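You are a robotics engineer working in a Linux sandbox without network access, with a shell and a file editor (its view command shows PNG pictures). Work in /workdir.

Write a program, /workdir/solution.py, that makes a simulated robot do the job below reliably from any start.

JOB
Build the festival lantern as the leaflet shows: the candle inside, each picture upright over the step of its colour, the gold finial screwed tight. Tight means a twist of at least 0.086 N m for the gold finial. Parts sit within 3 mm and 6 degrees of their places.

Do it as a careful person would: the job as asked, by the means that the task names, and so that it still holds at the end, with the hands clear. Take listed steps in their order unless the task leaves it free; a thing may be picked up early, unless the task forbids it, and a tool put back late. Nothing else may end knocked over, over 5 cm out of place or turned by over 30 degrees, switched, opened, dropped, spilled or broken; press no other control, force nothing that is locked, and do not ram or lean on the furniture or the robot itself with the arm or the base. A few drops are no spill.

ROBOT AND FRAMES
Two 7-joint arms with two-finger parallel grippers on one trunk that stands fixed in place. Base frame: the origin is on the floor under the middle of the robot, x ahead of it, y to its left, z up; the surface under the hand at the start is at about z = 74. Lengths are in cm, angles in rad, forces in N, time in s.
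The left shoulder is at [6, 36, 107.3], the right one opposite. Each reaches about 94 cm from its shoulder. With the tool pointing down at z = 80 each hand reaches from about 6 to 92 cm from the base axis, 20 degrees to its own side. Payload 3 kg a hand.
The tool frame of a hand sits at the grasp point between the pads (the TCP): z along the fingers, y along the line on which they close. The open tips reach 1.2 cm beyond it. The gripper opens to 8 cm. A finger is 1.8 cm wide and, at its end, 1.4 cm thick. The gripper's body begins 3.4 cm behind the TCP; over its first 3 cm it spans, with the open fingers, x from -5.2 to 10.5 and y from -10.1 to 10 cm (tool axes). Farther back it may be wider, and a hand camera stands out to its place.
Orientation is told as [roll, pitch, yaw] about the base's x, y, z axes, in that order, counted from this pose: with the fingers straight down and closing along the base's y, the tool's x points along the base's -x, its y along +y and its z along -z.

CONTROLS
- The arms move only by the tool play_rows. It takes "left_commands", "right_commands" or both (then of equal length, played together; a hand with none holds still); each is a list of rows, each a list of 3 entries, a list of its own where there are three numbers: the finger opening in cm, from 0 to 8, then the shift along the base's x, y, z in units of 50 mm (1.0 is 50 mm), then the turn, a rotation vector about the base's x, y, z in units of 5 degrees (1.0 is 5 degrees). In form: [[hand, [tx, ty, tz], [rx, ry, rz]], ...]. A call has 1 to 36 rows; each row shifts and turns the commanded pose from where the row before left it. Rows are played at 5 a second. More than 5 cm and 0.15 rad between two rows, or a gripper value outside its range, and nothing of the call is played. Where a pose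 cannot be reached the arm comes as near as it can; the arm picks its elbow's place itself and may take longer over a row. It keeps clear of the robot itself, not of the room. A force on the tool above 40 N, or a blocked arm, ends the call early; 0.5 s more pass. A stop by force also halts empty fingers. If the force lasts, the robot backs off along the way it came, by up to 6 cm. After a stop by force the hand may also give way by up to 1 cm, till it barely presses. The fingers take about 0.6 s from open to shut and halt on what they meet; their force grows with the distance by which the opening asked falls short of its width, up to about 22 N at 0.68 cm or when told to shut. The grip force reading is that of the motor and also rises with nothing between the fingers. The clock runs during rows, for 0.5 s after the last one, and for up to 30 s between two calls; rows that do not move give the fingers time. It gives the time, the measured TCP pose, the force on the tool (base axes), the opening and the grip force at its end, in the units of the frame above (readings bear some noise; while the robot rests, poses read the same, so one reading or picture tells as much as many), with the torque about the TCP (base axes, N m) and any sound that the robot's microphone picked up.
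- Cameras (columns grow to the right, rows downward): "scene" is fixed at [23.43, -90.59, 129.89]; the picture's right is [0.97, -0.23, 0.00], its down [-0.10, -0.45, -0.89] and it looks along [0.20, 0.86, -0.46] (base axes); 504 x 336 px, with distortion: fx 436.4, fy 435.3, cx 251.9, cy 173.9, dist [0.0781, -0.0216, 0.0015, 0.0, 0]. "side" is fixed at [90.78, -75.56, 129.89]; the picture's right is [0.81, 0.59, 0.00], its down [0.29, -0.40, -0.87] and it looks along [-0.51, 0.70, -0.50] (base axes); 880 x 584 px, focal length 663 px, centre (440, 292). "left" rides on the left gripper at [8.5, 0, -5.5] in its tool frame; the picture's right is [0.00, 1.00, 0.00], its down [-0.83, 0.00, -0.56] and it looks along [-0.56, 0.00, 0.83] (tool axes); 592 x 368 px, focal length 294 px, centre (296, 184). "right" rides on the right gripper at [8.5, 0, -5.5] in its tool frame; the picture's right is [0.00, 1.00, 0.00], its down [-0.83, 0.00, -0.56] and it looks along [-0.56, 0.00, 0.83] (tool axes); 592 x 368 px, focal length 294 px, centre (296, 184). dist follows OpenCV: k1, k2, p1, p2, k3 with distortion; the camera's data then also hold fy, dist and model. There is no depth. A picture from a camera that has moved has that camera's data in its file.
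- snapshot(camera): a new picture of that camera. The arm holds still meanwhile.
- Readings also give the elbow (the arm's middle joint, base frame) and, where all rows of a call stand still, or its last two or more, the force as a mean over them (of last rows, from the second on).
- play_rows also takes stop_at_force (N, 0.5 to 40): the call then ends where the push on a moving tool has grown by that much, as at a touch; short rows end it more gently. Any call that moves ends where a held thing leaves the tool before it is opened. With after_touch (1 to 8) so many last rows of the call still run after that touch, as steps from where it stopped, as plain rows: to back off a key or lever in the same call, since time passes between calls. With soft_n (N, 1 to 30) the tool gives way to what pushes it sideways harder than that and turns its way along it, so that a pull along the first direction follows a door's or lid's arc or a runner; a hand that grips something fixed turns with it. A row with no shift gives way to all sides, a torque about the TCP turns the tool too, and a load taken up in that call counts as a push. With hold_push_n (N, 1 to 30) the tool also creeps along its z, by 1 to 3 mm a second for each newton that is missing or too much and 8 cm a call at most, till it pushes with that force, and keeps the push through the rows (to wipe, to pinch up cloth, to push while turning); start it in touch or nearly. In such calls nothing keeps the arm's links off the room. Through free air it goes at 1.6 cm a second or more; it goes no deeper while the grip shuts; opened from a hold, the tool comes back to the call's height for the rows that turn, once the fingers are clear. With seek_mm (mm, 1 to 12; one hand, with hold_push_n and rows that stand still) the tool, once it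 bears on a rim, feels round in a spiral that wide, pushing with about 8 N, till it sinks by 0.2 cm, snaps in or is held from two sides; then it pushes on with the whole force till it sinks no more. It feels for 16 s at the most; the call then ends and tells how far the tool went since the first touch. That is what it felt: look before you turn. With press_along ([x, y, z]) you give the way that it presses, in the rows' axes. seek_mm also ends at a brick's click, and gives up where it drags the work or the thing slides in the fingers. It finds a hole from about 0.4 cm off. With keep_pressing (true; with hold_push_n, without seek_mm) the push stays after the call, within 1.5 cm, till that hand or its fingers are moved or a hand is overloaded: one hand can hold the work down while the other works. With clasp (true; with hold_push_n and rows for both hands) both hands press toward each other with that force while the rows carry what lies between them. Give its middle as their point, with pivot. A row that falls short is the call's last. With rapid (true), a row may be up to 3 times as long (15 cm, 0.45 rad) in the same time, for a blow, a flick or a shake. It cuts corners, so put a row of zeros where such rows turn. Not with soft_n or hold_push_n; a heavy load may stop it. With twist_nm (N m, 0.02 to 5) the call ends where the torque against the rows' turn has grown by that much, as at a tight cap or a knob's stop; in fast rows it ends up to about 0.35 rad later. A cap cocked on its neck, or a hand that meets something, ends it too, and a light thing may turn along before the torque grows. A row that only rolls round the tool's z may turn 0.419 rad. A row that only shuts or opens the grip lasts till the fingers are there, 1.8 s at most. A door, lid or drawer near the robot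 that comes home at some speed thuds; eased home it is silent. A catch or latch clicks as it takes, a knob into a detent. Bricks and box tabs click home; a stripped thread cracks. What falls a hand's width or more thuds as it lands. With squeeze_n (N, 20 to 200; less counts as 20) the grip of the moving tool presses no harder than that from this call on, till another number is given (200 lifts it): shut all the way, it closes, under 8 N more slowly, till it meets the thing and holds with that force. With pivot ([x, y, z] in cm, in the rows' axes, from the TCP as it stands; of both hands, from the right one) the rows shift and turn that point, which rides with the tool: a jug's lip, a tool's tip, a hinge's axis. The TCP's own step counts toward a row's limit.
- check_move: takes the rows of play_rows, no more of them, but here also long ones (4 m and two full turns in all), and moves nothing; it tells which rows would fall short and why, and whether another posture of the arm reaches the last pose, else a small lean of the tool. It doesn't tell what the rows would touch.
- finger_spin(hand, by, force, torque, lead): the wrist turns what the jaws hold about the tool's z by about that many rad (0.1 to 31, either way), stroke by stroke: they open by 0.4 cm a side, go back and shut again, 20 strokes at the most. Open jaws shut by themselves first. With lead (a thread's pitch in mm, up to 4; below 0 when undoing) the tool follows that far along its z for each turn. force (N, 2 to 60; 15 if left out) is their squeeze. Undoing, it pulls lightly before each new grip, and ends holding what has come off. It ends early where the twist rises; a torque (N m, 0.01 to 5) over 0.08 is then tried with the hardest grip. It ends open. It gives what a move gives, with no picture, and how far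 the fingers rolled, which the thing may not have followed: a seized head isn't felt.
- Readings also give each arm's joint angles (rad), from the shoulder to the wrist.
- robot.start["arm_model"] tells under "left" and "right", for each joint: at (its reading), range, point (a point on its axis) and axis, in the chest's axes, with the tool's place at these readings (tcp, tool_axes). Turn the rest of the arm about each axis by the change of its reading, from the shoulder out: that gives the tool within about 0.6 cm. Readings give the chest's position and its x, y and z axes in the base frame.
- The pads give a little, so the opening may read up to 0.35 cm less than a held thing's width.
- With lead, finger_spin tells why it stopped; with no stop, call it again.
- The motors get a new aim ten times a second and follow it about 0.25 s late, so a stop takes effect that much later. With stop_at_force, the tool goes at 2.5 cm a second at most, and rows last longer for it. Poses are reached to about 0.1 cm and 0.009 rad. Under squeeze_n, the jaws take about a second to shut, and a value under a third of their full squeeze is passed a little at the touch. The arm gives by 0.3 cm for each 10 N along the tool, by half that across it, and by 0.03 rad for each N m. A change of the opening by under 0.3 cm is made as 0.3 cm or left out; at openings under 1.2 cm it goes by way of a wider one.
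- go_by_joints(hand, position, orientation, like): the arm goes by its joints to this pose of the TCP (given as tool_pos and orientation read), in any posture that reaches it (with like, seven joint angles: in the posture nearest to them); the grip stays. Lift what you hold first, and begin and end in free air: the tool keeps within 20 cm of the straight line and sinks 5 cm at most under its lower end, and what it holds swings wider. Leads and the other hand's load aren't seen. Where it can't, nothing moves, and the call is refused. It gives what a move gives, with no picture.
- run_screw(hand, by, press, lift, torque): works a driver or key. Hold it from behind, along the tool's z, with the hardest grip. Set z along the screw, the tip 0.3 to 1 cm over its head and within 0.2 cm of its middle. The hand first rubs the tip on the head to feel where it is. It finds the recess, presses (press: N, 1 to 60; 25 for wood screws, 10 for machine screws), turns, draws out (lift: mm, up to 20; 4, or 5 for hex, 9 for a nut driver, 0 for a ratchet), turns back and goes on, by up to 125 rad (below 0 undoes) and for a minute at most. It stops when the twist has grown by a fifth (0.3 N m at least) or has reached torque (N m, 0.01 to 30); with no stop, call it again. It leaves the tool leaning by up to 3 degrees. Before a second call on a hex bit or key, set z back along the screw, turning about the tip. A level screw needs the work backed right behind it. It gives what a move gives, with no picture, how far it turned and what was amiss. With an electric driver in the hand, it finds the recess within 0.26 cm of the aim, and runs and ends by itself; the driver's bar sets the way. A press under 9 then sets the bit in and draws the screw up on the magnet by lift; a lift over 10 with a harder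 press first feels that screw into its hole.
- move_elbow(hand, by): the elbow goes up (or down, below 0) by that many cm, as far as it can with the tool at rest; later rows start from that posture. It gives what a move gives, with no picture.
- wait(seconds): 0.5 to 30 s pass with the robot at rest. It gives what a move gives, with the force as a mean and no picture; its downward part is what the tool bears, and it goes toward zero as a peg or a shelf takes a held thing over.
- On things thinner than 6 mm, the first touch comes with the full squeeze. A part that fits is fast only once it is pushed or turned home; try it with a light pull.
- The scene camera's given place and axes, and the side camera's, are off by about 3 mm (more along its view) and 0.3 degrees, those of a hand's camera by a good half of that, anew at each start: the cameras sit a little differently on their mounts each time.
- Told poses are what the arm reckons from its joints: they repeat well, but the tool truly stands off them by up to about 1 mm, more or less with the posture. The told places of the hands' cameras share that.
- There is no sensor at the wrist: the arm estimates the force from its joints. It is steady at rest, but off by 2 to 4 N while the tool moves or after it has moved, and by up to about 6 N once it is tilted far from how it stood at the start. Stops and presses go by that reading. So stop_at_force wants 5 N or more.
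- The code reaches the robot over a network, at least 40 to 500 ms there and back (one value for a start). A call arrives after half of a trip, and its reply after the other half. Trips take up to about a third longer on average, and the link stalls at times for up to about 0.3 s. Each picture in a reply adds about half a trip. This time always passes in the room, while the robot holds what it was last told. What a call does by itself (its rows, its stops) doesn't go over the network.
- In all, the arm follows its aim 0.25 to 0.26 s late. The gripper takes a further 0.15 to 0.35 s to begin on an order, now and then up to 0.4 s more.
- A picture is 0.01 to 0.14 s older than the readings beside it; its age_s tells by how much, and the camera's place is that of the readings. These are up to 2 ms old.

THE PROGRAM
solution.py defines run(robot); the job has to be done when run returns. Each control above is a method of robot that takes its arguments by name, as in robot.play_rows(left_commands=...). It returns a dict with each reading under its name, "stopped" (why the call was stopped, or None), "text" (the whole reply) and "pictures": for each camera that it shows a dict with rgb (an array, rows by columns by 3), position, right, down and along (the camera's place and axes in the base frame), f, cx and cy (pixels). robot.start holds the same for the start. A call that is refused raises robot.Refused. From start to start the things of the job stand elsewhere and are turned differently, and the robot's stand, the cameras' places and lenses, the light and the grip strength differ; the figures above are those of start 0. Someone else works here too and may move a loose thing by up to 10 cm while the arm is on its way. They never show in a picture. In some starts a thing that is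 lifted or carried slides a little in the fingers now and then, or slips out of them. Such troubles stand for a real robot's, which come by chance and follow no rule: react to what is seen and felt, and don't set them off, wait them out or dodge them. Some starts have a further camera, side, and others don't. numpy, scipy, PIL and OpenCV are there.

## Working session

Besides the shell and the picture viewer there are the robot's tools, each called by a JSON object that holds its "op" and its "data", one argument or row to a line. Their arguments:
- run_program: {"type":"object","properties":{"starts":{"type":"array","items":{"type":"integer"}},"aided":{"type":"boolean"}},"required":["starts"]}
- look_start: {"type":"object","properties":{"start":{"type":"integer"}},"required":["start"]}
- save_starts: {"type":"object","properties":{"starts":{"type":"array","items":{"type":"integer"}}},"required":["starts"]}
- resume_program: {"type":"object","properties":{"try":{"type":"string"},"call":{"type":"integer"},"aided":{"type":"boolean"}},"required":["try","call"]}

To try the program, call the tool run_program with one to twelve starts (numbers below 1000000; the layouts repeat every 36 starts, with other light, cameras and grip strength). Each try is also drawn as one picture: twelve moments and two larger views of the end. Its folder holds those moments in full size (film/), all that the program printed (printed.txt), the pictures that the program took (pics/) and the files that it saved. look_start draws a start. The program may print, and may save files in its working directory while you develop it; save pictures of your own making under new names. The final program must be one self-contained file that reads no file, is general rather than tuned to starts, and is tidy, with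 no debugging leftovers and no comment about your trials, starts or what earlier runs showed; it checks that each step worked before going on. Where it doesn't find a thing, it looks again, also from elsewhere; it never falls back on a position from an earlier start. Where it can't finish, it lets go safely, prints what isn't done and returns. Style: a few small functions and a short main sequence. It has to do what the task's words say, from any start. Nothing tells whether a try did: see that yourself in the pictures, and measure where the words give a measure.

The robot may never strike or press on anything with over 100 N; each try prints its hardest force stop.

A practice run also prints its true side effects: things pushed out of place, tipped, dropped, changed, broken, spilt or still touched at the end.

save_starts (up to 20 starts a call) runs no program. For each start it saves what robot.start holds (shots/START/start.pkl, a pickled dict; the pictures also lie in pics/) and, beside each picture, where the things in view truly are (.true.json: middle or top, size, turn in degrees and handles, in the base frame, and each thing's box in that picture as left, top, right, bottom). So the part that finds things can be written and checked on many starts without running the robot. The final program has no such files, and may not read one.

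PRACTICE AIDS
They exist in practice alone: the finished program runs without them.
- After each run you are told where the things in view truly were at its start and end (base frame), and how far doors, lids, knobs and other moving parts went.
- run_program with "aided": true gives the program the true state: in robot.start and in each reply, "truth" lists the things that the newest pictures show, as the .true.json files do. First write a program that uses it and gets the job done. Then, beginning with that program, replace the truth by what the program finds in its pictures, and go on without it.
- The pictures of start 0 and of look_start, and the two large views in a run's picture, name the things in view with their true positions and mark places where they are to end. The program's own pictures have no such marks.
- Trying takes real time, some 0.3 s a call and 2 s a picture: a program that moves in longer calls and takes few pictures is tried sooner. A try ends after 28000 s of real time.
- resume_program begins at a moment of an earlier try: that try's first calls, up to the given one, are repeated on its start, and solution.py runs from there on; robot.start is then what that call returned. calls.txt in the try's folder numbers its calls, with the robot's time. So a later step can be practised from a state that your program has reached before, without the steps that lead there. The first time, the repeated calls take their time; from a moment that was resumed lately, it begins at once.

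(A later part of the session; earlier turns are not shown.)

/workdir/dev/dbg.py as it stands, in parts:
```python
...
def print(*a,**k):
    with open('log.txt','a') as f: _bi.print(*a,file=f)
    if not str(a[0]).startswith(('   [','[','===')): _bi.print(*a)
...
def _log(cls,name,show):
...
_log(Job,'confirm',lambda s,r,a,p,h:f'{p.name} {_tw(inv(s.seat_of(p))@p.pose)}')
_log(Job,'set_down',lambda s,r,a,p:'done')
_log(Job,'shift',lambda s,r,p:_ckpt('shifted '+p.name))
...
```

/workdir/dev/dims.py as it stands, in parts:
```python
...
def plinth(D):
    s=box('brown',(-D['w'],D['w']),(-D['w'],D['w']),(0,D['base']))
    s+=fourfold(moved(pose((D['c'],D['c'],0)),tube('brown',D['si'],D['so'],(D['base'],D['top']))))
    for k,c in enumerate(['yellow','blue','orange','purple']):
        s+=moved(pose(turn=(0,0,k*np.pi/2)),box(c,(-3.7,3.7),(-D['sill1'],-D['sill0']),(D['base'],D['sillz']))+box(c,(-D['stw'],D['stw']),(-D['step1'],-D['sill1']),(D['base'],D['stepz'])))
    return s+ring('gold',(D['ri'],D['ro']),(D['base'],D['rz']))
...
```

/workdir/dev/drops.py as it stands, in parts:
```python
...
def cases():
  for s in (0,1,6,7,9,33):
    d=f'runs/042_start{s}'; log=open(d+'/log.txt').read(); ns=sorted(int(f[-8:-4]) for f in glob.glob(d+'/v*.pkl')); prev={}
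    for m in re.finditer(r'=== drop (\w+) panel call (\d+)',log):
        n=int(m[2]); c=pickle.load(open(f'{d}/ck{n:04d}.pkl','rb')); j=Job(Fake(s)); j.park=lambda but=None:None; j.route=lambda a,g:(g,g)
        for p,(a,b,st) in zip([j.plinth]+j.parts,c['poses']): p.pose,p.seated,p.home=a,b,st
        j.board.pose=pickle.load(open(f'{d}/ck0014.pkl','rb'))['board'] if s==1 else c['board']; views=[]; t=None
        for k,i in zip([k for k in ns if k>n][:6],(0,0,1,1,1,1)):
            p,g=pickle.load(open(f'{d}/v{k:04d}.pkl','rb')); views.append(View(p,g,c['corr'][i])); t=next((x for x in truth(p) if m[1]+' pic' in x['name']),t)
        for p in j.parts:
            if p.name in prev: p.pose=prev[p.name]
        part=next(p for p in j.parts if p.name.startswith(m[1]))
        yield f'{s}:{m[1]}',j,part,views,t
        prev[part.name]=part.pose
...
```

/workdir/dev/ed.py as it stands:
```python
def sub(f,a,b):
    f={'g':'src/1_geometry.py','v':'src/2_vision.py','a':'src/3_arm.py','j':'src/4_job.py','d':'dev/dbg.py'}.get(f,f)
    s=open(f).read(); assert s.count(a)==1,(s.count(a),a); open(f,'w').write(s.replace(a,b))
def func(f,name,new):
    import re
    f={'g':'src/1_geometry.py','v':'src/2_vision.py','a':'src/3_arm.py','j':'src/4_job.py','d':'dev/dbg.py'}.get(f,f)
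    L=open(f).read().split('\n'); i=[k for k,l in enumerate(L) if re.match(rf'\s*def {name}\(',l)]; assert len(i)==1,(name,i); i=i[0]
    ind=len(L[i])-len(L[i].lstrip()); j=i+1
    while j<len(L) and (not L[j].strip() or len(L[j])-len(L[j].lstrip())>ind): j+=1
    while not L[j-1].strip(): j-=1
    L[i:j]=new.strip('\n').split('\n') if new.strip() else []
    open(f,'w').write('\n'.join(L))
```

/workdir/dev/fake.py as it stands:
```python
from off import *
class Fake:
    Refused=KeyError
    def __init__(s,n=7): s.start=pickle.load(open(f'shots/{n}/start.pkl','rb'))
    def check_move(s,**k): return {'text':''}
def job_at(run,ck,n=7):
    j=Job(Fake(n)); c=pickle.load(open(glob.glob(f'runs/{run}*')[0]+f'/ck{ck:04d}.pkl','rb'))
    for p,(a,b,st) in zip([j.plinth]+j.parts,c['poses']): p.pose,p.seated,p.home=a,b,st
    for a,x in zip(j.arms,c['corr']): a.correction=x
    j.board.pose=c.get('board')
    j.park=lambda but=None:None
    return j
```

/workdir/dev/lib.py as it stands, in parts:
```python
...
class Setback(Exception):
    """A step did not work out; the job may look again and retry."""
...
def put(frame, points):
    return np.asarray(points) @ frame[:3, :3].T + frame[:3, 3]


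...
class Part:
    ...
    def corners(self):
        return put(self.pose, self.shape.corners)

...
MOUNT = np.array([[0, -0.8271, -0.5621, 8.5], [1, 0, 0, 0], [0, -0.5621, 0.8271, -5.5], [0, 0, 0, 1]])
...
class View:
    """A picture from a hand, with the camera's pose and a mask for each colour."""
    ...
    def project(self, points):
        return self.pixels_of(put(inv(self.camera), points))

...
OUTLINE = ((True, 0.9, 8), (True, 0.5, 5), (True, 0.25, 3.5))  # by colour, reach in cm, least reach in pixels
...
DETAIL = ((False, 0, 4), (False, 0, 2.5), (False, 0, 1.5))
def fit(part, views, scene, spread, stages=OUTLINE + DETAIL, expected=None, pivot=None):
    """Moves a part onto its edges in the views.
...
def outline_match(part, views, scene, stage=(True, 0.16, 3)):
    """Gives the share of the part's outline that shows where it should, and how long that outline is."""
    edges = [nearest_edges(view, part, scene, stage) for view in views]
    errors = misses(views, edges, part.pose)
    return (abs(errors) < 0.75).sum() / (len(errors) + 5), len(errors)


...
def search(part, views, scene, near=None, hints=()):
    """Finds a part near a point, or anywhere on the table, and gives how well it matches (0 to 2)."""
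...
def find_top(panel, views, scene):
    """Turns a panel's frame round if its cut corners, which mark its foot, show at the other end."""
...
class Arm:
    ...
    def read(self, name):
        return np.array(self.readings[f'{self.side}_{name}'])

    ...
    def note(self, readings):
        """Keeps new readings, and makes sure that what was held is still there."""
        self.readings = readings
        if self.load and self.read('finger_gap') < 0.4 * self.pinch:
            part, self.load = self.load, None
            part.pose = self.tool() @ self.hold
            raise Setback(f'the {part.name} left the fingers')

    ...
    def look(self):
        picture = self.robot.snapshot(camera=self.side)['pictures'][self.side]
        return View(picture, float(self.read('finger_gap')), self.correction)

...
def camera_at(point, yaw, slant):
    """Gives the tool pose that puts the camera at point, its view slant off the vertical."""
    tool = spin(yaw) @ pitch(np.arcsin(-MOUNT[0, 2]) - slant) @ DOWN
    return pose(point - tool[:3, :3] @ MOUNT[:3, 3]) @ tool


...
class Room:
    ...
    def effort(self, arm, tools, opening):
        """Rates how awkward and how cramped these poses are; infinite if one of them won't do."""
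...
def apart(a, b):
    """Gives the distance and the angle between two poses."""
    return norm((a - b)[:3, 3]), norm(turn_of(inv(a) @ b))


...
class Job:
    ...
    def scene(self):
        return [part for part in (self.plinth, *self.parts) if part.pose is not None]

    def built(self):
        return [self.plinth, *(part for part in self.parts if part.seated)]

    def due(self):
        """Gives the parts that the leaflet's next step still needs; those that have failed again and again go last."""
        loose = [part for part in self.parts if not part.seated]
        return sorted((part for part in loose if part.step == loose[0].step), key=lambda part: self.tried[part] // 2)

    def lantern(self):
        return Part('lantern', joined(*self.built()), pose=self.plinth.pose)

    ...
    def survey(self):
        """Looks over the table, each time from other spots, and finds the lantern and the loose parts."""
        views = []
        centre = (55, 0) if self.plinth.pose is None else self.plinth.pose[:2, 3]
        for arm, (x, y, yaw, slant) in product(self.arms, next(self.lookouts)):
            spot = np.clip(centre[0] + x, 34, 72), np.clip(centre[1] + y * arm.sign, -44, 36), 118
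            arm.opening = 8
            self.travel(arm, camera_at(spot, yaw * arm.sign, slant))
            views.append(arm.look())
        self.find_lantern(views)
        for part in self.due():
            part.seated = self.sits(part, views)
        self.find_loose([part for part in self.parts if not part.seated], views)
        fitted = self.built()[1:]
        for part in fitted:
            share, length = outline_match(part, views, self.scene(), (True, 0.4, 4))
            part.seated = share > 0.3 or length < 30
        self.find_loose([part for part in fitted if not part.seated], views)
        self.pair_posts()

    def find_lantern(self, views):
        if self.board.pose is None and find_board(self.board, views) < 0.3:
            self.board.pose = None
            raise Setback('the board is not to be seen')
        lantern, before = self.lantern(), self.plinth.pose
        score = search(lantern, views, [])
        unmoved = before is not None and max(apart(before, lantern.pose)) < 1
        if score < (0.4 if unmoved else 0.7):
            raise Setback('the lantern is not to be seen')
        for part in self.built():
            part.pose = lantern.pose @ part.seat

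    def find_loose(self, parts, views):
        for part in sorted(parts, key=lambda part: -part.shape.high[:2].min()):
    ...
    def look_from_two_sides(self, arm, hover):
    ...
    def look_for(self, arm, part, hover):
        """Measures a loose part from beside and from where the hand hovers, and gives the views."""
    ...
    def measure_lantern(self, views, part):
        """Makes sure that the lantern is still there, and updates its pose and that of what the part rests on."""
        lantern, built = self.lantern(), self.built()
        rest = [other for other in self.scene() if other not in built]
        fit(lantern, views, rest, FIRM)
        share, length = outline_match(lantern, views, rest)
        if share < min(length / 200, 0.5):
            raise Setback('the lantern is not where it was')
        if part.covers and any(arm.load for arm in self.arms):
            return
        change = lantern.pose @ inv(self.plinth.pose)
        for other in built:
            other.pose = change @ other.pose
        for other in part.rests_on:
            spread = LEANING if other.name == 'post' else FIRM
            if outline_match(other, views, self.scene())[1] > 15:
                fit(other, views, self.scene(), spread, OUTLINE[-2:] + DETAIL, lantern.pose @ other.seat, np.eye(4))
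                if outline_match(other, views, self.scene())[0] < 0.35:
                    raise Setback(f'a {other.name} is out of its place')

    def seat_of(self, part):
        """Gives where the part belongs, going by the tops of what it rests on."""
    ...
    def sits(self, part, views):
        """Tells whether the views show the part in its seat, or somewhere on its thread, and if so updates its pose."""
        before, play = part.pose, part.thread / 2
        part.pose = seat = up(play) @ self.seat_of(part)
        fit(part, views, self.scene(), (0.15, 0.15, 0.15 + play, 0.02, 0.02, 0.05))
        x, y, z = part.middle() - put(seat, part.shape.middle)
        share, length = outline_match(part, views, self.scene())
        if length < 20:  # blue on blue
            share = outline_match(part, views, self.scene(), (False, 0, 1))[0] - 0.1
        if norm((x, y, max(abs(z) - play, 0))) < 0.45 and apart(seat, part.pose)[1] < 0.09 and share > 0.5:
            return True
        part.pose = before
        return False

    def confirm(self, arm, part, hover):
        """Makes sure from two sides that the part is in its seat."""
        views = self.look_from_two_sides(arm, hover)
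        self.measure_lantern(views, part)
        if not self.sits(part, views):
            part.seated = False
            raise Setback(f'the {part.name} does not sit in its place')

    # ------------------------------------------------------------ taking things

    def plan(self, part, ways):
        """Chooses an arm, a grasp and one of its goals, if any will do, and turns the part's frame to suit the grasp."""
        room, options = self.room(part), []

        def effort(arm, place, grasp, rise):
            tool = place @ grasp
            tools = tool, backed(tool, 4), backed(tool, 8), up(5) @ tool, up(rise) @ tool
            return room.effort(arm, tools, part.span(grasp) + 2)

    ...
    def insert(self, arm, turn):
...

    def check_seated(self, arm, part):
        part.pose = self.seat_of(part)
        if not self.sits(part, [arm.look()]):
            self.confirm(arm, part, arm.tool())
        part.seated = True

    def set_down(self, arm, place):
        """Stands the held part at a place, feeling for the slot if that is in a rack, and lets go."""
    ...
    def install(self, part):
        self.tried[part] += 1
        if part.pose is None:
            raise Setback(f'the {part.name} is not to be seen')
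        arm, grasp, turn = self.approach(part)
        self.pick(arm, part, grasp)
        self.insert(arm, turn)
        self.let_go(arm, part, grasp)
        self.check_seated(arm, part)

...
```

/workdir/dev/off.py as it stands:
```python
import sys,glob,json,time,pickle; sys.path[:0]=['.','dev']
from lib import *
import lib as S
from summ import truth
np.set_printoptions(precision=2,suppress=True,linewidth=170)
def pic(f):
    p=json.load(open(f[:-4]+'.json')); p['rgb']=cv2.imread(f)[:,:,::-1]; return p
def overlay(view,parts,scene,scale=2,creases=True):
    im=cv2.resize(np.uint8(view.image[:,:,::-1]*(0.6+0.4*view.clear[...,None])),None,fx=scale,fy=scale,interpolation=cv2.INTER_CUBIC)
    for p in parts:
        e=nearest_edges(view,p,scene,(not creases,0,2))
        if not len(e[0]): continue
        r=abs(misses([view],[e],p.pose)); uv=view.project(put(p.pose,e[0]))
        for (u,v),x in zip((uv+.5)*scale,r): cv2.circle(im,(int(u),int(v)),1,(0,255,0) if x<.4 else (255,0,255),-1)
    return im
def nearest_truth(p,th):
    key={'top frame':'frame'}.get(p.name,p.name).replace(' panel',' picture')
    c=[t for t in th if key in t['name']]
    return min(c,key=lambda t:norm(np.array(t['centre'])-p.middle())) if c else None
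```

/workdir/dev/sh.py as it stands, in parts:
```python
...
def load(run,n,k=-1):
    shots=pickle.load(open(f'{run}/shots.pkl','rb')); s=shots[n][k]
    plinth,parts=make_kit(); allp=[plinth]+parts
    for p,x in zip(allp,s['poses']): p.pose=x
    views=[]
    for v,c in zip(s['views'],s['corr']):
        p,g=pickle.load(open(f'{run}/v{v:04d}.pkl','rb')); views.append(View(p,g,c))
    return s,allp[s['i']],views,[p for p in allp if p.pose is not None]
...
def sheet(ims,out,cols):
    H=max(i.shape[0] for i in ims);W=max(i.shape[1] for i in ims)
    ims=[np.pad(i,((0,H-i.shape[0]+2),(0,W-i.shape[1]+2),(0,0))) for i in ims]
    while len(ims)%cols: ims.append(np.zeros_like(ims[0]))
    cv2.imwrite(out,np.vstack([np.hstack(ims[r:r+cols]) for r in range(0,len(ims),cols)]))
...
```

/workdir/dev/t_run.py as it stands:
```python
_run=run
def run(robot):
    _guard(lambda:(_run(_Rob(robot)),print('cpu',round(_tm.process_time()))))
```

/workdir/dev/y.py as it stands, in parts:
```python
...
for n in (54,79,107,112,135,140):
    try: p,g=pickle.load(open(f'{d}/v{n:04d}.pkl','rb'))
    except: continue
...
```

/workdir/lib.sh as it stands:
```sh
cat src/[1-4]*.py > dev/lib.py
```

```bash
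cd /workdir && cat > dev/lo.py <<'E'
# lo.py run ckpt layout view...: lantern overlay (by colour) and blue mask
from fake import *
run,ck,lay=sys.argv[1],int(sys.argv[2]),int(sys.argv[3]); j=job_at(run,ck,lay); d=glob.glob(f'runs/{run}*')[0]; ims=[]
for n in sys.argv[4:]:
    p,g=pickle.load(open(f'{d}/v{int(n):04d}.pkl','rb')); side=0 if p['position'][1]>0 else 1
    v=View(p,g,j.arms[side].correction); L=j.lantern()
    uv=v.project(L.corners()); x0,y0=np.maximum(uv.min(0)-20,0).astype(int); x1,y1=np.minimum(uv.max(0)+20,(592,368)).astype(int)
    sc=max(1,min(4,int(620/max(x1-x0,y1-y0))))
    im=overlay(v,[L],[],sc,False)[y0*sc:y1*sc,x0*sc:x1*sc]
    m=np.uint8(np.dstack([v.masks['blue'],v.masks['gold'],v.masks['red']])*255); m=cv2.resize(m,None,fx=sc,fy=sc,interpolation=0)[y0*sc:y1*sc,x0*sc:x1*sc]
    ims+=[im,m]
from sh import sheet
sheet(ims,'dev/a.png',4)
E
ls runs/047_start75/v03[78]* runs/047_start93/v04[45]*; python dev/lo.py 047_start75 385 3 $(ls runs/047_start75/ | grep '^v03[78]' | tail -n 4 | sed 's/v0*//;s/.pkl//' | head -n 4)
```

```text
runs/047_start75/v0372.pkl
runs/047_start75/v0375.pkl
runs/047_start75/v0378.pkl
runs/047_start75/v0380.pkl
runs/047_start75/v0383.pkl
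runs/047_start75/v0385.pkl
runs/047_start75/v0387.pkl
runs/047_start93/v0443.pkl
runs/047_start93/v0446.pkl
runs/047_start93/v0448.pkl
runs/047_start93/v0451.pkl
runs/047_start93/v0453.pkl
runs/047_start93/v0456.pkl
runs/047_start93/v0458.pkl
```

```bash
cd /workdir && python dev/lo.py 047_start75 385 3 378 380 383 385 && cp dev/a.png dev/b.png && python dev/lo.py 047_start93 458 21 446 448 451 453 456 458
```

```text
(no output)
```

View /workdir/dev/b.png

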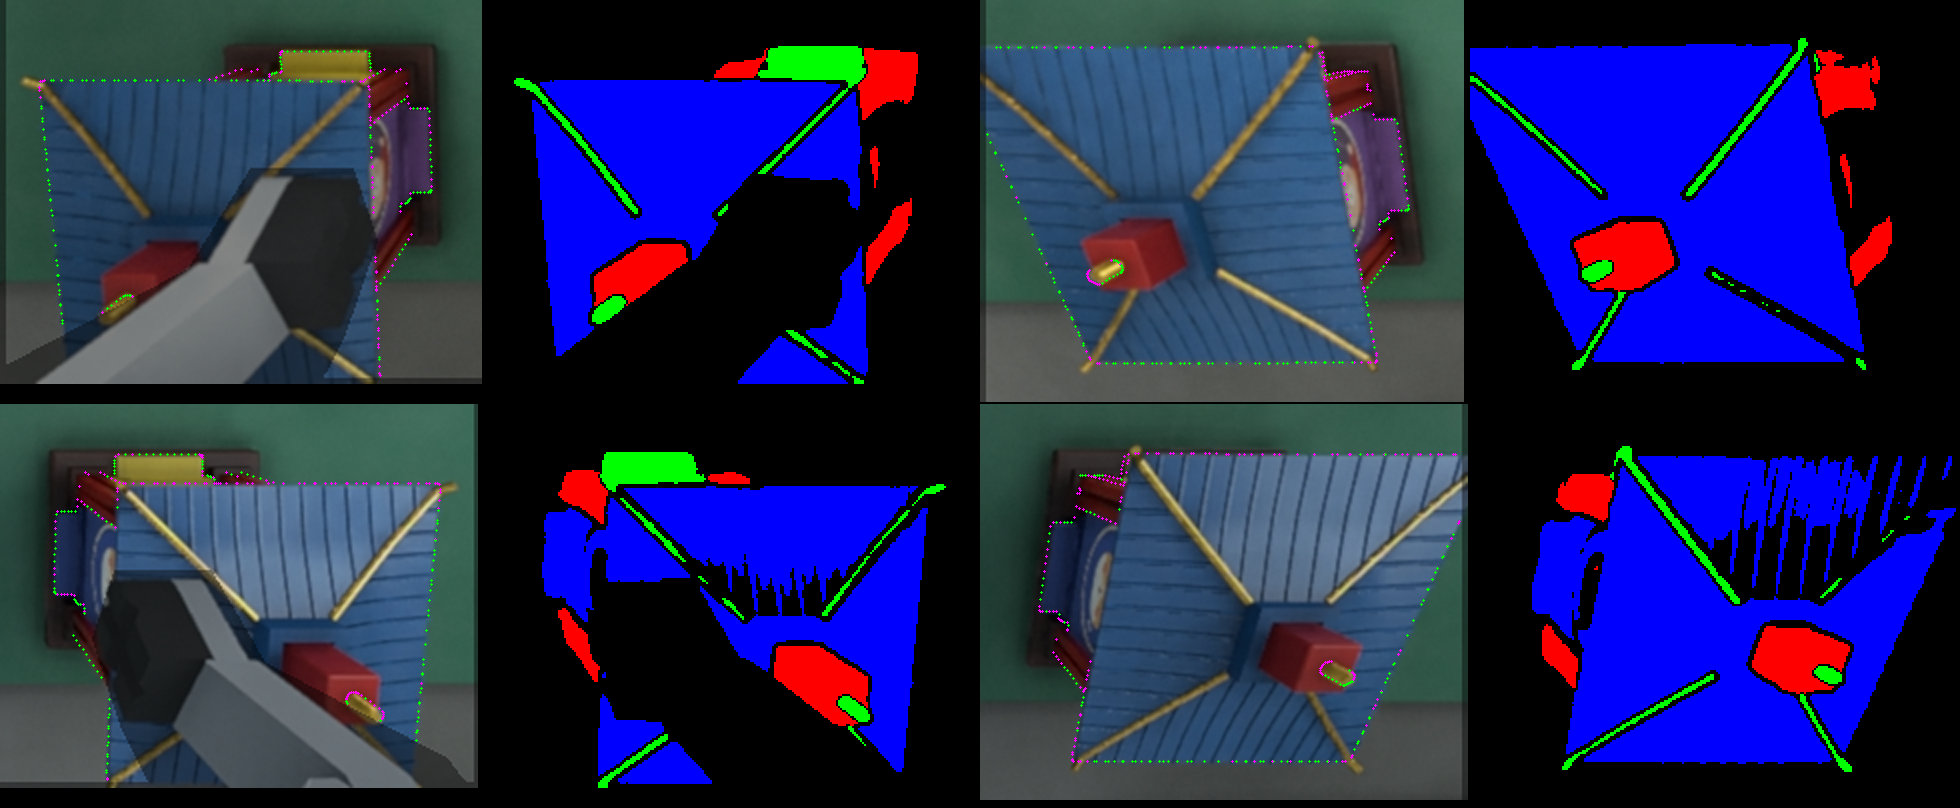

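View /workdir/dev/a.png

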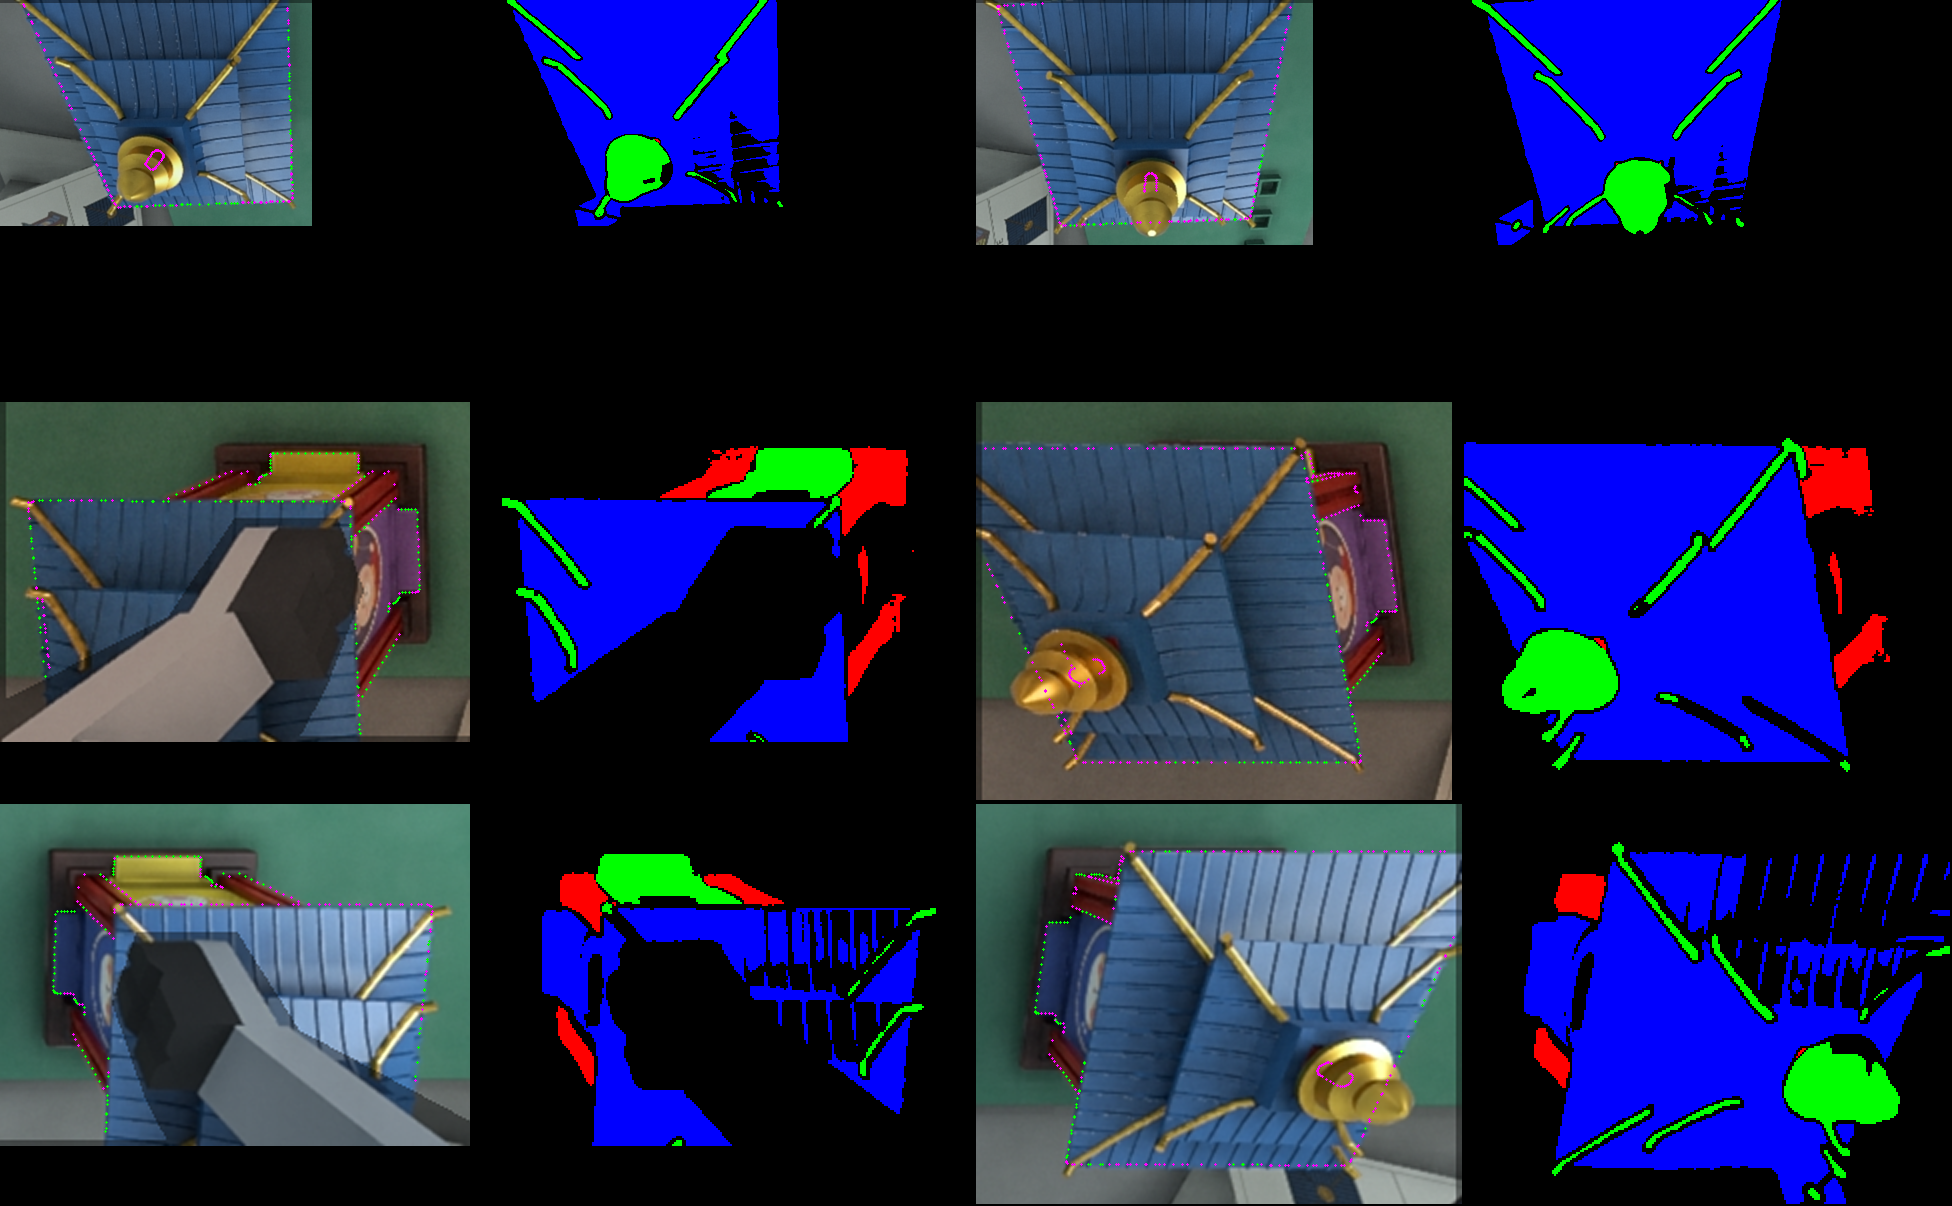

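```bash
cd /workdir && python - <<'E'
import glob,re,collections,numpy as np
S=collections.defaultdict(list); L=[]
for f in sorted(glob.glob('runs/04[3-7]*/log.txt')):
    ls=open(f).read().split('\n')
    for a,b in zip(ls,ls[1:]):
        m=re.search(r'fit (.*?) d=.*out=([\d.]+)/(\d+) det=([\d.]+)/(\d+)',a)
        if m and ('check_seated' in b or '] confirm' in b) and 'SETBACK' not in b and m[1] in b: S[m[1].split()[-1] if 'panel' in m[1] else m[1]].append((float(m[2]),int(m[3]),float(m[4])))
        if m and m[1]=='lantern': L.append((float(m[2]),int(m[3]),float(m[4])))
for k,v in S.items():
    v=np.array(v); print(k,len(v),'out',np.sort(v[v[:,1]>=20,0])[:5],'det',np.sort(v[:,2])[:6],np.median(v[:,2]))
L=np.array(L)
for lo,hi in((0,20),(20,60),(60,120),(120,300),(300,9999)):
    v=L[(L[:,1]>=lo)&(L[:,1]<hi)]; print(lo,hi,len(v),np.sort(v[:,0])[:10])
E
python dev/lo.py 047_start93 458 21 477 498 496 511
```

```text
candle 14 out [0.83 0.84 0.84 0.87 0.91] det [0.66 0.7  0.73 0.73 0.76 0.78] 0.79
post 55 out [0.51 0.51 0.52 0.53 0.54] det [0.83 0.86 0.86 0.87 0.88 0.89] 0.91
panel 57 out [0.67 0.68 0.73 0.74 0.74] det [0.77 0.84 0.84 0.84 0.94 0.95] 0.98
top frame 14 out [0.88 0.88 0.88 0.88 0.88] det [0.6  0.64 0.65 0.68 0.72 0.72] 0.75
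large roof 11 out [0.69 0.71 0.76 0.76 0.76] det [0.8  0.8  0.85 0.85 0.86 0.86] 0.86
small roof 10 out [0.8] det [0.75 0.76 0.76 0.8  0.8  0.82] 0.81
finial 29 out [0.84 0.84 0.84 0.86 0.88] det [0.51 0.58 0.58 0.59 0.6  0.61] 0.72
0 20 33 [0. 0. 0. 0. 0. 0. 0. 0. 0. 0.]
20 60 20 [0.13 0.17 0.42 0.45 0.45 0.45 0.51 0.53 0.58 0.7 ]
60 120 59 [0.55 0.61 0.62 0.64 0.67 0.67 0.68 0.69 0.71 0.71]
120 300 99 [0.09 0.68 0.69 0.69 0.69 0.7  0.72 0.72 0.72 0.73]
300 9999 362 [0.5  0.51 0.54 0.55 0.57 0.58 0.59 0.59 0.59 0.6 ]
```

View /workdir/dev/a.png

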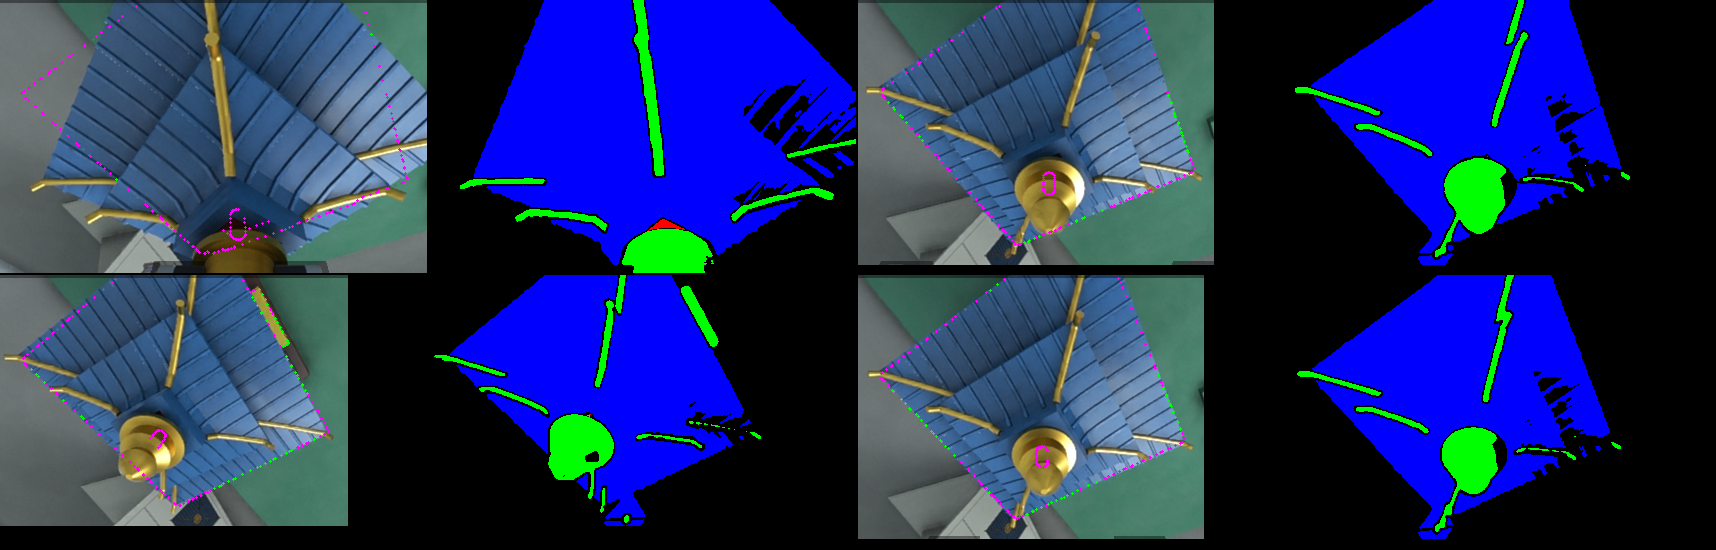

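```bash
cd /workdir && python - <<'E'
import sys; sys.path.insert(0,'dev')
from ed import *
sub('a',"""        if self.load and self.read('finger_gap') < 0.4 * self.pinch:""",
"""        if self.load and (self.read('finger_gap') < 0.4 * self.pinch or 'left the tool' in str(readings['stopped'])):""")
sub('j',"""        for part in self.due():
            part.seated = self.sits(part, views)
""","")
sub('j',"""        for part in self.built():
            part.pose = lantern.pose @ part.seat

""","""        self.move_lantern(lantern.pose)

    def move_lantern(self, place):
        for part in self.built()[1:]:
            part.pose = place @ inv(self.plinth.pose) @ part.pose
        self.plinth.pose = place

""")
sub('j',"""        change = lantern.pose @ inv(self.plinth.pose)
        for other in built:
            other.pose = change @ other.pose
""","""        self.move_lantern(lantern.pose)
""")
sub('j',"if share < min(length / 200, 0.5):","if share < 0.4 and length > 60:")
sub('j',"""        if length < 20:  # blue on blue
            share = outline_match(part, views, self.scene(), (False, 0, 1))[0] - 0.1
        if norm((x, y, max(abs(z) - play, 0))) < 0.45 and apart(seat, part.pose)[1] < 0.09 and share > 0.5:
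""","""        shows = (share > 0.4 or length < 20) and outline_match(part, views, self.scene(), (False, 0, 1))[0] > 0.42
        if shows and norm((x, y, max(abs(z) - play, 0))) < 0.45 and apart(seat, part.pose)[1] < 0.09:
""")
E
sh lib.sh; cat > dev/sitst.py <<'E'
# sits() on the view after each install: the part itself (should be true) and the next part (should be false)
from fake import *
import re
res={}
for d in sorted(glob.glob('runs/04[37]_*')):
    lay=int(d.split('start')[1])%36; run=d[5:]
    log=open(d+'/log.txt').read()
    for n,tag in re.findall(r'=== checkpoint (\d+) (.*)',log):
        if tag=='survey' or 'shifted' in tag: continue
        n=int(n); c=pickle.load(open(f'{d}/ck{n:04d}.pkl','rb'))
        j=Job(Fake(7))
        for p,(a,b,st) in zip([j.plinth]+j.parts,c['poses']): p.pose,p.seated,p.home=a,b,st
        j.board.pose=c['board']; side=re.findall(r'plan [\w ]+: (left|right)',log[:log.index(f'=== checkpoint {n} ')])[-1]
        try: p,g=pickle.load(open(f'{d}/v{n:04d}.pkl','rb'))
        except: continue
        v=View(p,g,c['corr'][side=='right'])
        for part,truth in ([(q,True) for q in j.parts if q.name==tag and q.seated and tag!='post'])+[(q,False) for q in j.due()[:1]]:
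            if not truth and not(part.covers or part.name=='finial'): continue
            before=part.pose; part.pose=j.seat_of(part); fit(part,[v],j.scene(),(0.15,0.15,0.15+part.thread/2,0.02,0.02,0.05))
            sh,l=outline_match(part,[v],j.scene()); det=outline_match(part,[v],j.scene(),(False,0,1))[0]; part.pose=before
            res.setdefault((part.name.split()[-1] if part.thin else part.name,truth),[]).append((sh,l,det,j.sits(part,[v])))
for k,v in sorted(res.items()):
    v=np.array(v); o=np.argsort(v[:,2]); o=o if k[1] else o[::-1]; print(k,len(v),'ok',int((v[:,3]==k[1]).sum()),v[o[:4],:3].round(2).tolist())
E
OMP_NUM_THREADS=1 timeout 570 python dev/sitst.py
```

```text
('candle', True) 13 ok 13 [[0.83, 127.0, 0.65], [0.92, 116.0, 0.69], [0.93, 118.0, 0.72], [0.96, 127.0, 0.75]]
('finial', False) 9 ok 9 [[0.0, 67.0, 0.25], [0.0, 63.0, 0.24], [0.0, 57.0, 0.23], [0.0, 59.0, 0.21]]
('finial', True) 10 ok 10 [[0.89, 94.0, 0.55], [0.95, 93.0, 0.63], [0.93, 97.0, 0.67], [0.95, 93.0, 0.71]]
('large roof', False) 13 ok 13 [[0.03, 149.0, 0.3], [0.01, 142.0, 0.29], [0.01, 161.0, 0.15], [0.03, 179.0, 0.13]]
('large roof', True) 10 ok 10 [[0.82, 123.0, 0.78], [0.71, 127.0, 0.78], [0.76, 143.0, 0.83], [0.77, 201.0, 0.84]]
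('panel', True) 52 ok 52 [[0.83, 47.0, 0.71], [0.76, 50.0, 0.77], [0.86, 52.0, 0.77], [0.77, 30.0, 0.81]]
('small roof', False) 10 ok 10 [[0.51, 36.0, 0.35], [0.84, 32.0, 0.33], [0.64, 50.0, 0.33], [0.76, 50.0, 0.32]]
('small roof', True) 9 ok 9 [[0.0, 0.0, 0.75], [0.0, 0.0, 0.75], [0.0, 0.0, 0.75], [0.0, 0.0, 0.79]]
('top frame', False) 13 ok 13 [[0.31, 44.0, 0.3], [0.2, 40.0, 0.3], [0.08, 47.0, 0.26], [0.28, 45.0, 0.25]]
('top frame', True) 13 ok 13 [[0.88, 125.0, 0.59], [0.88, 125.0, 0.63], [0.94, 119.0, 0.66], [0.91, 119.0, 0.71]]
```

```bash
cd /workdir && python - <<'E'
import sys; sys.path.insert(0,'dev')
from ed import *
sub('j',"(False, 0, 1))[0] > 0.42","(False, 0, 1))[0] > 0.45")
func('j','inspect','''
    def viewpoint(self, part, place):
        """Gives an arm and its pose for a close look at a part at this place."""
        room, options = self.room(), []
        middle, face = put(place, part.shape.middle), place[:3, 1] * part.thin
        for arm, yaw, slant, distance in product(self.arms, np.arange(12) * np.pi / 6, (0.1, 0.4, 0.7), (21, 27)):
            along = (camera_at(np.zeros(3), yaw, slant) @ MOUNT)[:3, 2]
            tool = camera_at(middle - distance * along, yaw, slant)
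            options.append((room.effort(arm, [tool], 8) + distance / 3 - 15 * abs(along @ face), arm, tool))
        return min(options, key=lambda option: option[0])[1:]

    def inspect(self, part):
        """Looks closely at a part that has been astray, to learn how it lies and which end of a panel is its top."""
        arm, tool = self.viewpoint(part, part.pose)
        arm.opening = 8
        views = self.look_for(arm, part, tool)
        if part.thin:
            fit(self.board, views, self.scene(), (0.3, 0.3, 0.02, 0.001, 0.001, 0.004), OUTLINE[-1:] + DETAIL)
            find_top(part, views, self.scene())
''')
func('j','confirm','''
    def confirm(self, arm, part, hover):
        """Makes sure from two sides that the part is in its seat."""
        views = self.look_from_two_sides(arm, hover)
        self.measure_lantern(views, part)
        part.seated = self.sits(part, views)
        if not part.seated:
            raise Setback(f'the {part.name} does not sit in its place')

    def fell_home(self, part):
        """Tells whether a part that got lost, or that was last seen over its seat, is in it."""
        seat = self.seat_of(part)
        if part.home is not None and (part.pose is None or norm((part.pose - seat)[:2, 3]) < 3):
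            arm, tool = self.viewpoint(part, seat)
            with suppress(Setback):
                self.confirm(arm, part, tool)
        return part.seated
''')
func('j','check_seated','''
    def check_seated(self, arm, part):
        part.pose = self.seat_of(part)
        part.seated = self.sits(part, [arm.look()])
        if not part.seated:
            self.confirm(arm, part, arm.tool())
''')
sub('j',"""        self.tried[part] += 1
        if part.pose is None:
""","""        self.tried[part] += 1
        if self.fell_home(part):
            return
        if part.pose is None:
""")
sub('d',"_log(Job,'set_down'","_log(Job,'fell_home',lambda s,r,p:r and p.name)\n_log(Job,'set_down'")
E
cat dev/simu.py | head -n 80; for s in 72 75 104 80; do grep -A14 "left the fingers\.$" runs/047_start$s/log.txt | grep "search\|Setback" | grep -v "err \[ *-\?0\.[0-2][0-9]* *-\?0\.[0-2][0-9]* *-\?0\.[0-3][0-9]* *\] yaw -\?[01].[0-9] tilt 0" | cut -c1-150 | grep -v "lantern\|finial"; done
```

```text
# kinematic stand-in for the robot: catches code errors and shows plans. simu.py START [part_index x y yaw tilt]...
import sys,glob,json,pickle,os,time
import numpy as np
src=''.join(open(f).read() for f in sorted(glob.glob('src/[1-4]*.py')))+open('dev/dbg.py').read()+open(os.environ.get('T','dev/t_run.py')).read()
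exec(compile(src,'all','exec'))
RGB=dict(red=(200,40,35),orange=(235,130,30),gold=(215,170,50),yellow=(235,220,50),blue=(40,90,190),purple=(130,60,190),cream=(235,235,195),brown=(45,40,38),green=(80,130,106),grey=(150,150,155),finger=(30,30,30))
class Sim:
    class Refused(Exception): pass
    def __init__(s,n):
        s.start=pickle.load(open(f'shots/{n}/start.pkl','rb')); s.r={k:v for k,v in s.start.items() if k not in('pictures','arm_model')}
        th={}
        for f in glob.glob(f'shots/{n}/pics/*.true.json'):
            d=json.load(open(f))
            for t in d['things'] if isinstance(d,dict) else d:
                if 'centre' in t: th[t['name'],tuple(t['centre'])]=t
        th=list(th.values()); s.board,s.plinth,s.parts=make_kit(); s.all=[s.plinth]+s.parts
        for p in s.all:
            key={'top frame':'frame'}.get(p.name,p.name).replace(' panel',' picture'); t=[t for t in th if key in t['name']][0]; th.remove(t)
            p.pose=pose(t['centre'])@spin(np.radians(t['yaw']))@roll(np.radians(t['tilt']))@pose(-p.shape.middle)
        y=s.parts[8].pose@inv(SLOTS[0]); b=dict(centre=list(y[:3,3]),yaw=np.degrees(lean_and_yaw(y)[1])-90)
        s.board.pose=pose(b['centre'][:2]+[BOARD])@spin(np.radians(b['yaw']+90)); s.fixed=[s.board]
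        s.T={h:Arm(s,h).tool() for h in('left','right')}; s.gap=dict(left=8,right=8); s.held=dict(left=None,right=None); s.drop=None
    def reply(s,**k):
        for h,T in s.T.items():
            s.r[h+'_tool_pos']=T[:3,3].tolist(); s.r[h+'_orientation']=Rotation.from_matrix((T@DOWN)[:3,:3]).as_euler('xyz').tolist(); s.r[h+'_finger_gap']=s.gap[h]
            a=_job.arms[h=='right']; s.r[h+'_elbow']=((a.shoulder+a.wrist(T))/2+(0,0,25)).tolist()
        return dict(s.r,**{'stopped':None,'text':'',**k})
    def check_move(s,**k): return s.reply()
    def wait(s,**k): return s.reply()
    def go_by_joints(s,**k): return s.reply()
    def finger_spin(s,**k): s.parts[-1].pose=s.plinth.pose@s.parts[-1].seat; return s.reply(stopped='the twist rose')
    def play_rows(s,left_commands=None,right_commands=None,**k):
        for h,rows in(('left',left_commands),('right',right_commands)):
            for g,t,r in rows or []:
                assert norm(t)<=1 and norm(r)<=1.72,(t,r)
                T=s.T[h]; s.T[h]=T=pose(T[:3,3]+5*np.array(t),np.radians(5*np.array(r)))@pose((0,0,0),turn_of(T))
                if s.held[h]:
                    p,H=s.held[h]; p.pose=T@H
                    if g>s.gap[h]+.1: s.held[h]=None; s.gap[h]=g; s.rest(p)
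                    elif s.drop and s.drop[0] is p and T[2,3]>p.grip+BOARD+3: p.pose=s.drop[1]; s.drop=None; s.held[h]=None; s.gap[h]=0
                else:
                    s.gap[h]=g
                    for p in s.parts if g==0 else []:
                        q=put(inv(p.pose)@T,np.mgrid[-.8:.9:.4,-3:3:.05,-.8:1.1:.3].reshape(3,-1).T); ins=np.any([(q@pl[:,:3].T+pl[:,3]).max(1)<0 for pl in p.shape.planes],axis=0)
                        y=put(inv(T)@p.pose,q[ins])[:,1]
                        if len(y) and y.min()<.3 and y.max()>-.3 and np.ptp(y)<5.5: s.gap[h]=max(np.ptp(y),.3); s.held[h]=p,inv(T)@p.pose; break
        return s.reply()
    def rest(s,p):
        lean,yaw=lean_and_yaw(p.pose)
        if p.name=='post' and norm(lean)>2.5: p.pose=p.pose@p.ends[1]; lean,yaw=lean_and_yaw(p.pose)
        for q in s.parts:
            seat=s.plinth.pose@q.seat
            if q.name==p.name and apart(seat,p.pose)[0]<1.2: p.pose=min((up(p.thread)@seat@t for t in variants(p)),key=lambda f:apart(f,p.pose)[1]); return
        stance=spin(yaw) if norm(lean)<.7 else pose(turn=turn_of(p.pose))
        if p.middle()[2]<84: p.pose=pose(p.middle()*(1,1,0))@p.resting(stance,BOARD)
    def snapshot(s,camera):
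        C=s.T[camera]@MOUNT; v,u=np.mgrid[:368,:592]; rays=np.stack([(u-295.5)/294,(v-183.5)/294,np.ones(u.shape)],-1).astype('f')
        depth=np.full(u.shape,1e9); im=np.full((368,592,3),170.)
        hand=Part('',Shape(finger_solids(s.gap[camera])),pose=s.T[camera])
        for p in s.all+s.fixed+[hand]:
            F=inv(C)@p.pose
            for (col,c),pl in zip(p.shape.solids,p.shape.planes):
                q=put(F,c); px=q[:,:2]/np.maximum(q[:,2:],.1)*294+(295.5,183.5); (a,b),(e,f)=np.int32(px.min(0).clip(0,600)),np.int32(px.max(0).clip(0,600))+2
                R=rays[b:f,a:e]
                if not R.size or q[:,2].max()<0: continue
                n=pl[:,:3]@F[:3,:3].T; rate=R@n.T+1e-9; t=-(pl[:,3]-n@F[:3,3])/rate
                en=np.where(rate<0,t,-1e9); k=en.argmax(2); en=en.max(2); hit=(en<np.where(rate>0,t,1e9).min(2))&(en>0)&(en<depth[b:f,a:e])
                depth[b:f,a:e][hit]=en[hit]; im[b:f,a:e][hit]=(np.array(RGB[col])*(.72+.28*(n@C[:3,:3].T@(.35,.5,.8)))[:,None])[k[hit]]
        th=[dict(name={'top frame':'frame'}.get(p.name,p.name).replace(' panel',' picture'),centre=p.middle(),yaw=np.degrees(lean_and_yaw(p.pose)[1]),tilt=round(np.degrees(tilt_of(p.pose)))) for p in s.all]
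        return s.reply(truth=th,pictures={camera:dict(rgb=np.uint8(cv2.GaussianBlur(im,(0,0),.6)),position=C[:3,3],right=C[:3,0],down=C[:3,1],along=C[:3,2],f=294,cx=296,cy=184)})
if __name__=='__main__':
    sim=Sim(int(sys.argv[1])); Arm.calibrate=lambda a:None; TRIES=3; _catch=KeyboardInterrupt
    if len(sys.argv)>2:
        i,x,y,yaw,tilt=map(float,sys.argv[2:7]); p=sim.parts[int(i)]; sim.drop=p,pose((x,y,0))@p.resting(spin(yaw)@roll(tilt),BOARD)
    d=f'runs/sim{os.environ.get("S","")}'; os.system(f'rm -rf {d}; mkdir -p {d}'); os.chdir(d)
    run(sim)
    print('off seat:',[(p.name,round(e,2)) for p in sim.parts if (e:=min(norm(put(sim.plinth.pose@q.seat,q.shape.middle)-p.middle()) for q in sim.parts if q.name==p.name))>.1])
Setback: the post left the fingers.
   [85] search small roof 1.17 at [51.257 33.2   76.143] tilt 10.0 yaw 101.4 | err [ 0.06 -0.   -0.06] yaw -0.6 tilt 10.0/9
   [85] search post 1.39 at [33.533 26.296 81.414] tilt 0.2 yaw 0.3 | err [ 0.03 -0.    0.01] yaw 0.3 tilt 0.2/0
   [85] search orange panel 1.16 at [ 32.211 -33.287  80.508] tilt 2.9 yaw 0.2 | err [-0.29  0.11  0.11] yaw 0.2 tilt 2.9/0
Setback: the top frame left the fingers.
   [296] search small roof 1.25 at [51.323 33.205 76.394] tilt 9.7 yaw 101.4 | err [0.12 0.01 0.19] yaw -0.6 tilt 9.7/9
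Setback: the post left the fingers.
Setback: the small roof left the fingers.
Setback: the small roof left the fingers.
Setback: the post left the fingers.
   [113] search small roof 1.22 at [47.217 40.486 76.376] tilt 10.1 yaw 58.2 | err [-0.18  0.09 -0.02] yaw -0.8 tilt 10.1/10
   [113] search post 0.95 at [38.139 28.77  81.702] tilt 4.1 yaw 53.3 | err [0.74 1.17 0.3 ] yaw -35.7 tilt 4.1/19
   [113] search post 1.39 at [38.836 34.903 81.408] tilt 0.1 yaw 89.0 | err [0.04 0.   0.01] yaw 1.0 tilt 0.1/0
Setback: the small roof left the fingers.
Setback: the large roof left the fingers.
```

```bash
cd /workdir && sh lib.sh && (OMP_NUM_THREADS=1 S=a timeout 560 python dev/simu.py 0 0 48.5 -6.2 0 0 2>&1 | tail -n 5) & cd /workdir && (T=dev/t_b.py OMP_NUM_THREADS=1 S=b timeout 560 python dev/simu.py 8 2>&1 | tail -n 8); wait; grep "===" runs/simb/log.txt | cut -c1-100 | tail -n 12; grep -c . runs/sima/log.txt; grep "fell_home\|confirm" runs/sima/log.txt | cut -c1-120
```

```text
Setback: no hand can take the finial.
Setback: no hand can take the finial.
Not done: the finial is not in its place; the finial is not screwed tight.
cpu 101
off seat: [('finial', np.float64(32.11))]
=== checkpoint 324 survey
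=== checkpoint 338 survey
=== checkpoint 348 survey
=== checkpoint 358 survey
=== drop yellow panel call 372 row 3 [ 51.193 -18.805 100.065]
=== checkpoint 372 dropped
=== checkpoint 382 survey
=== checkpoint 396 survey
=== checkpoint 406 survey
=== checkpoint 416 survey
=== checkpoint 430 survey
=== checkpoint 440 survey
253
[42] confirm SETBACK the candle does not sit in its place
```

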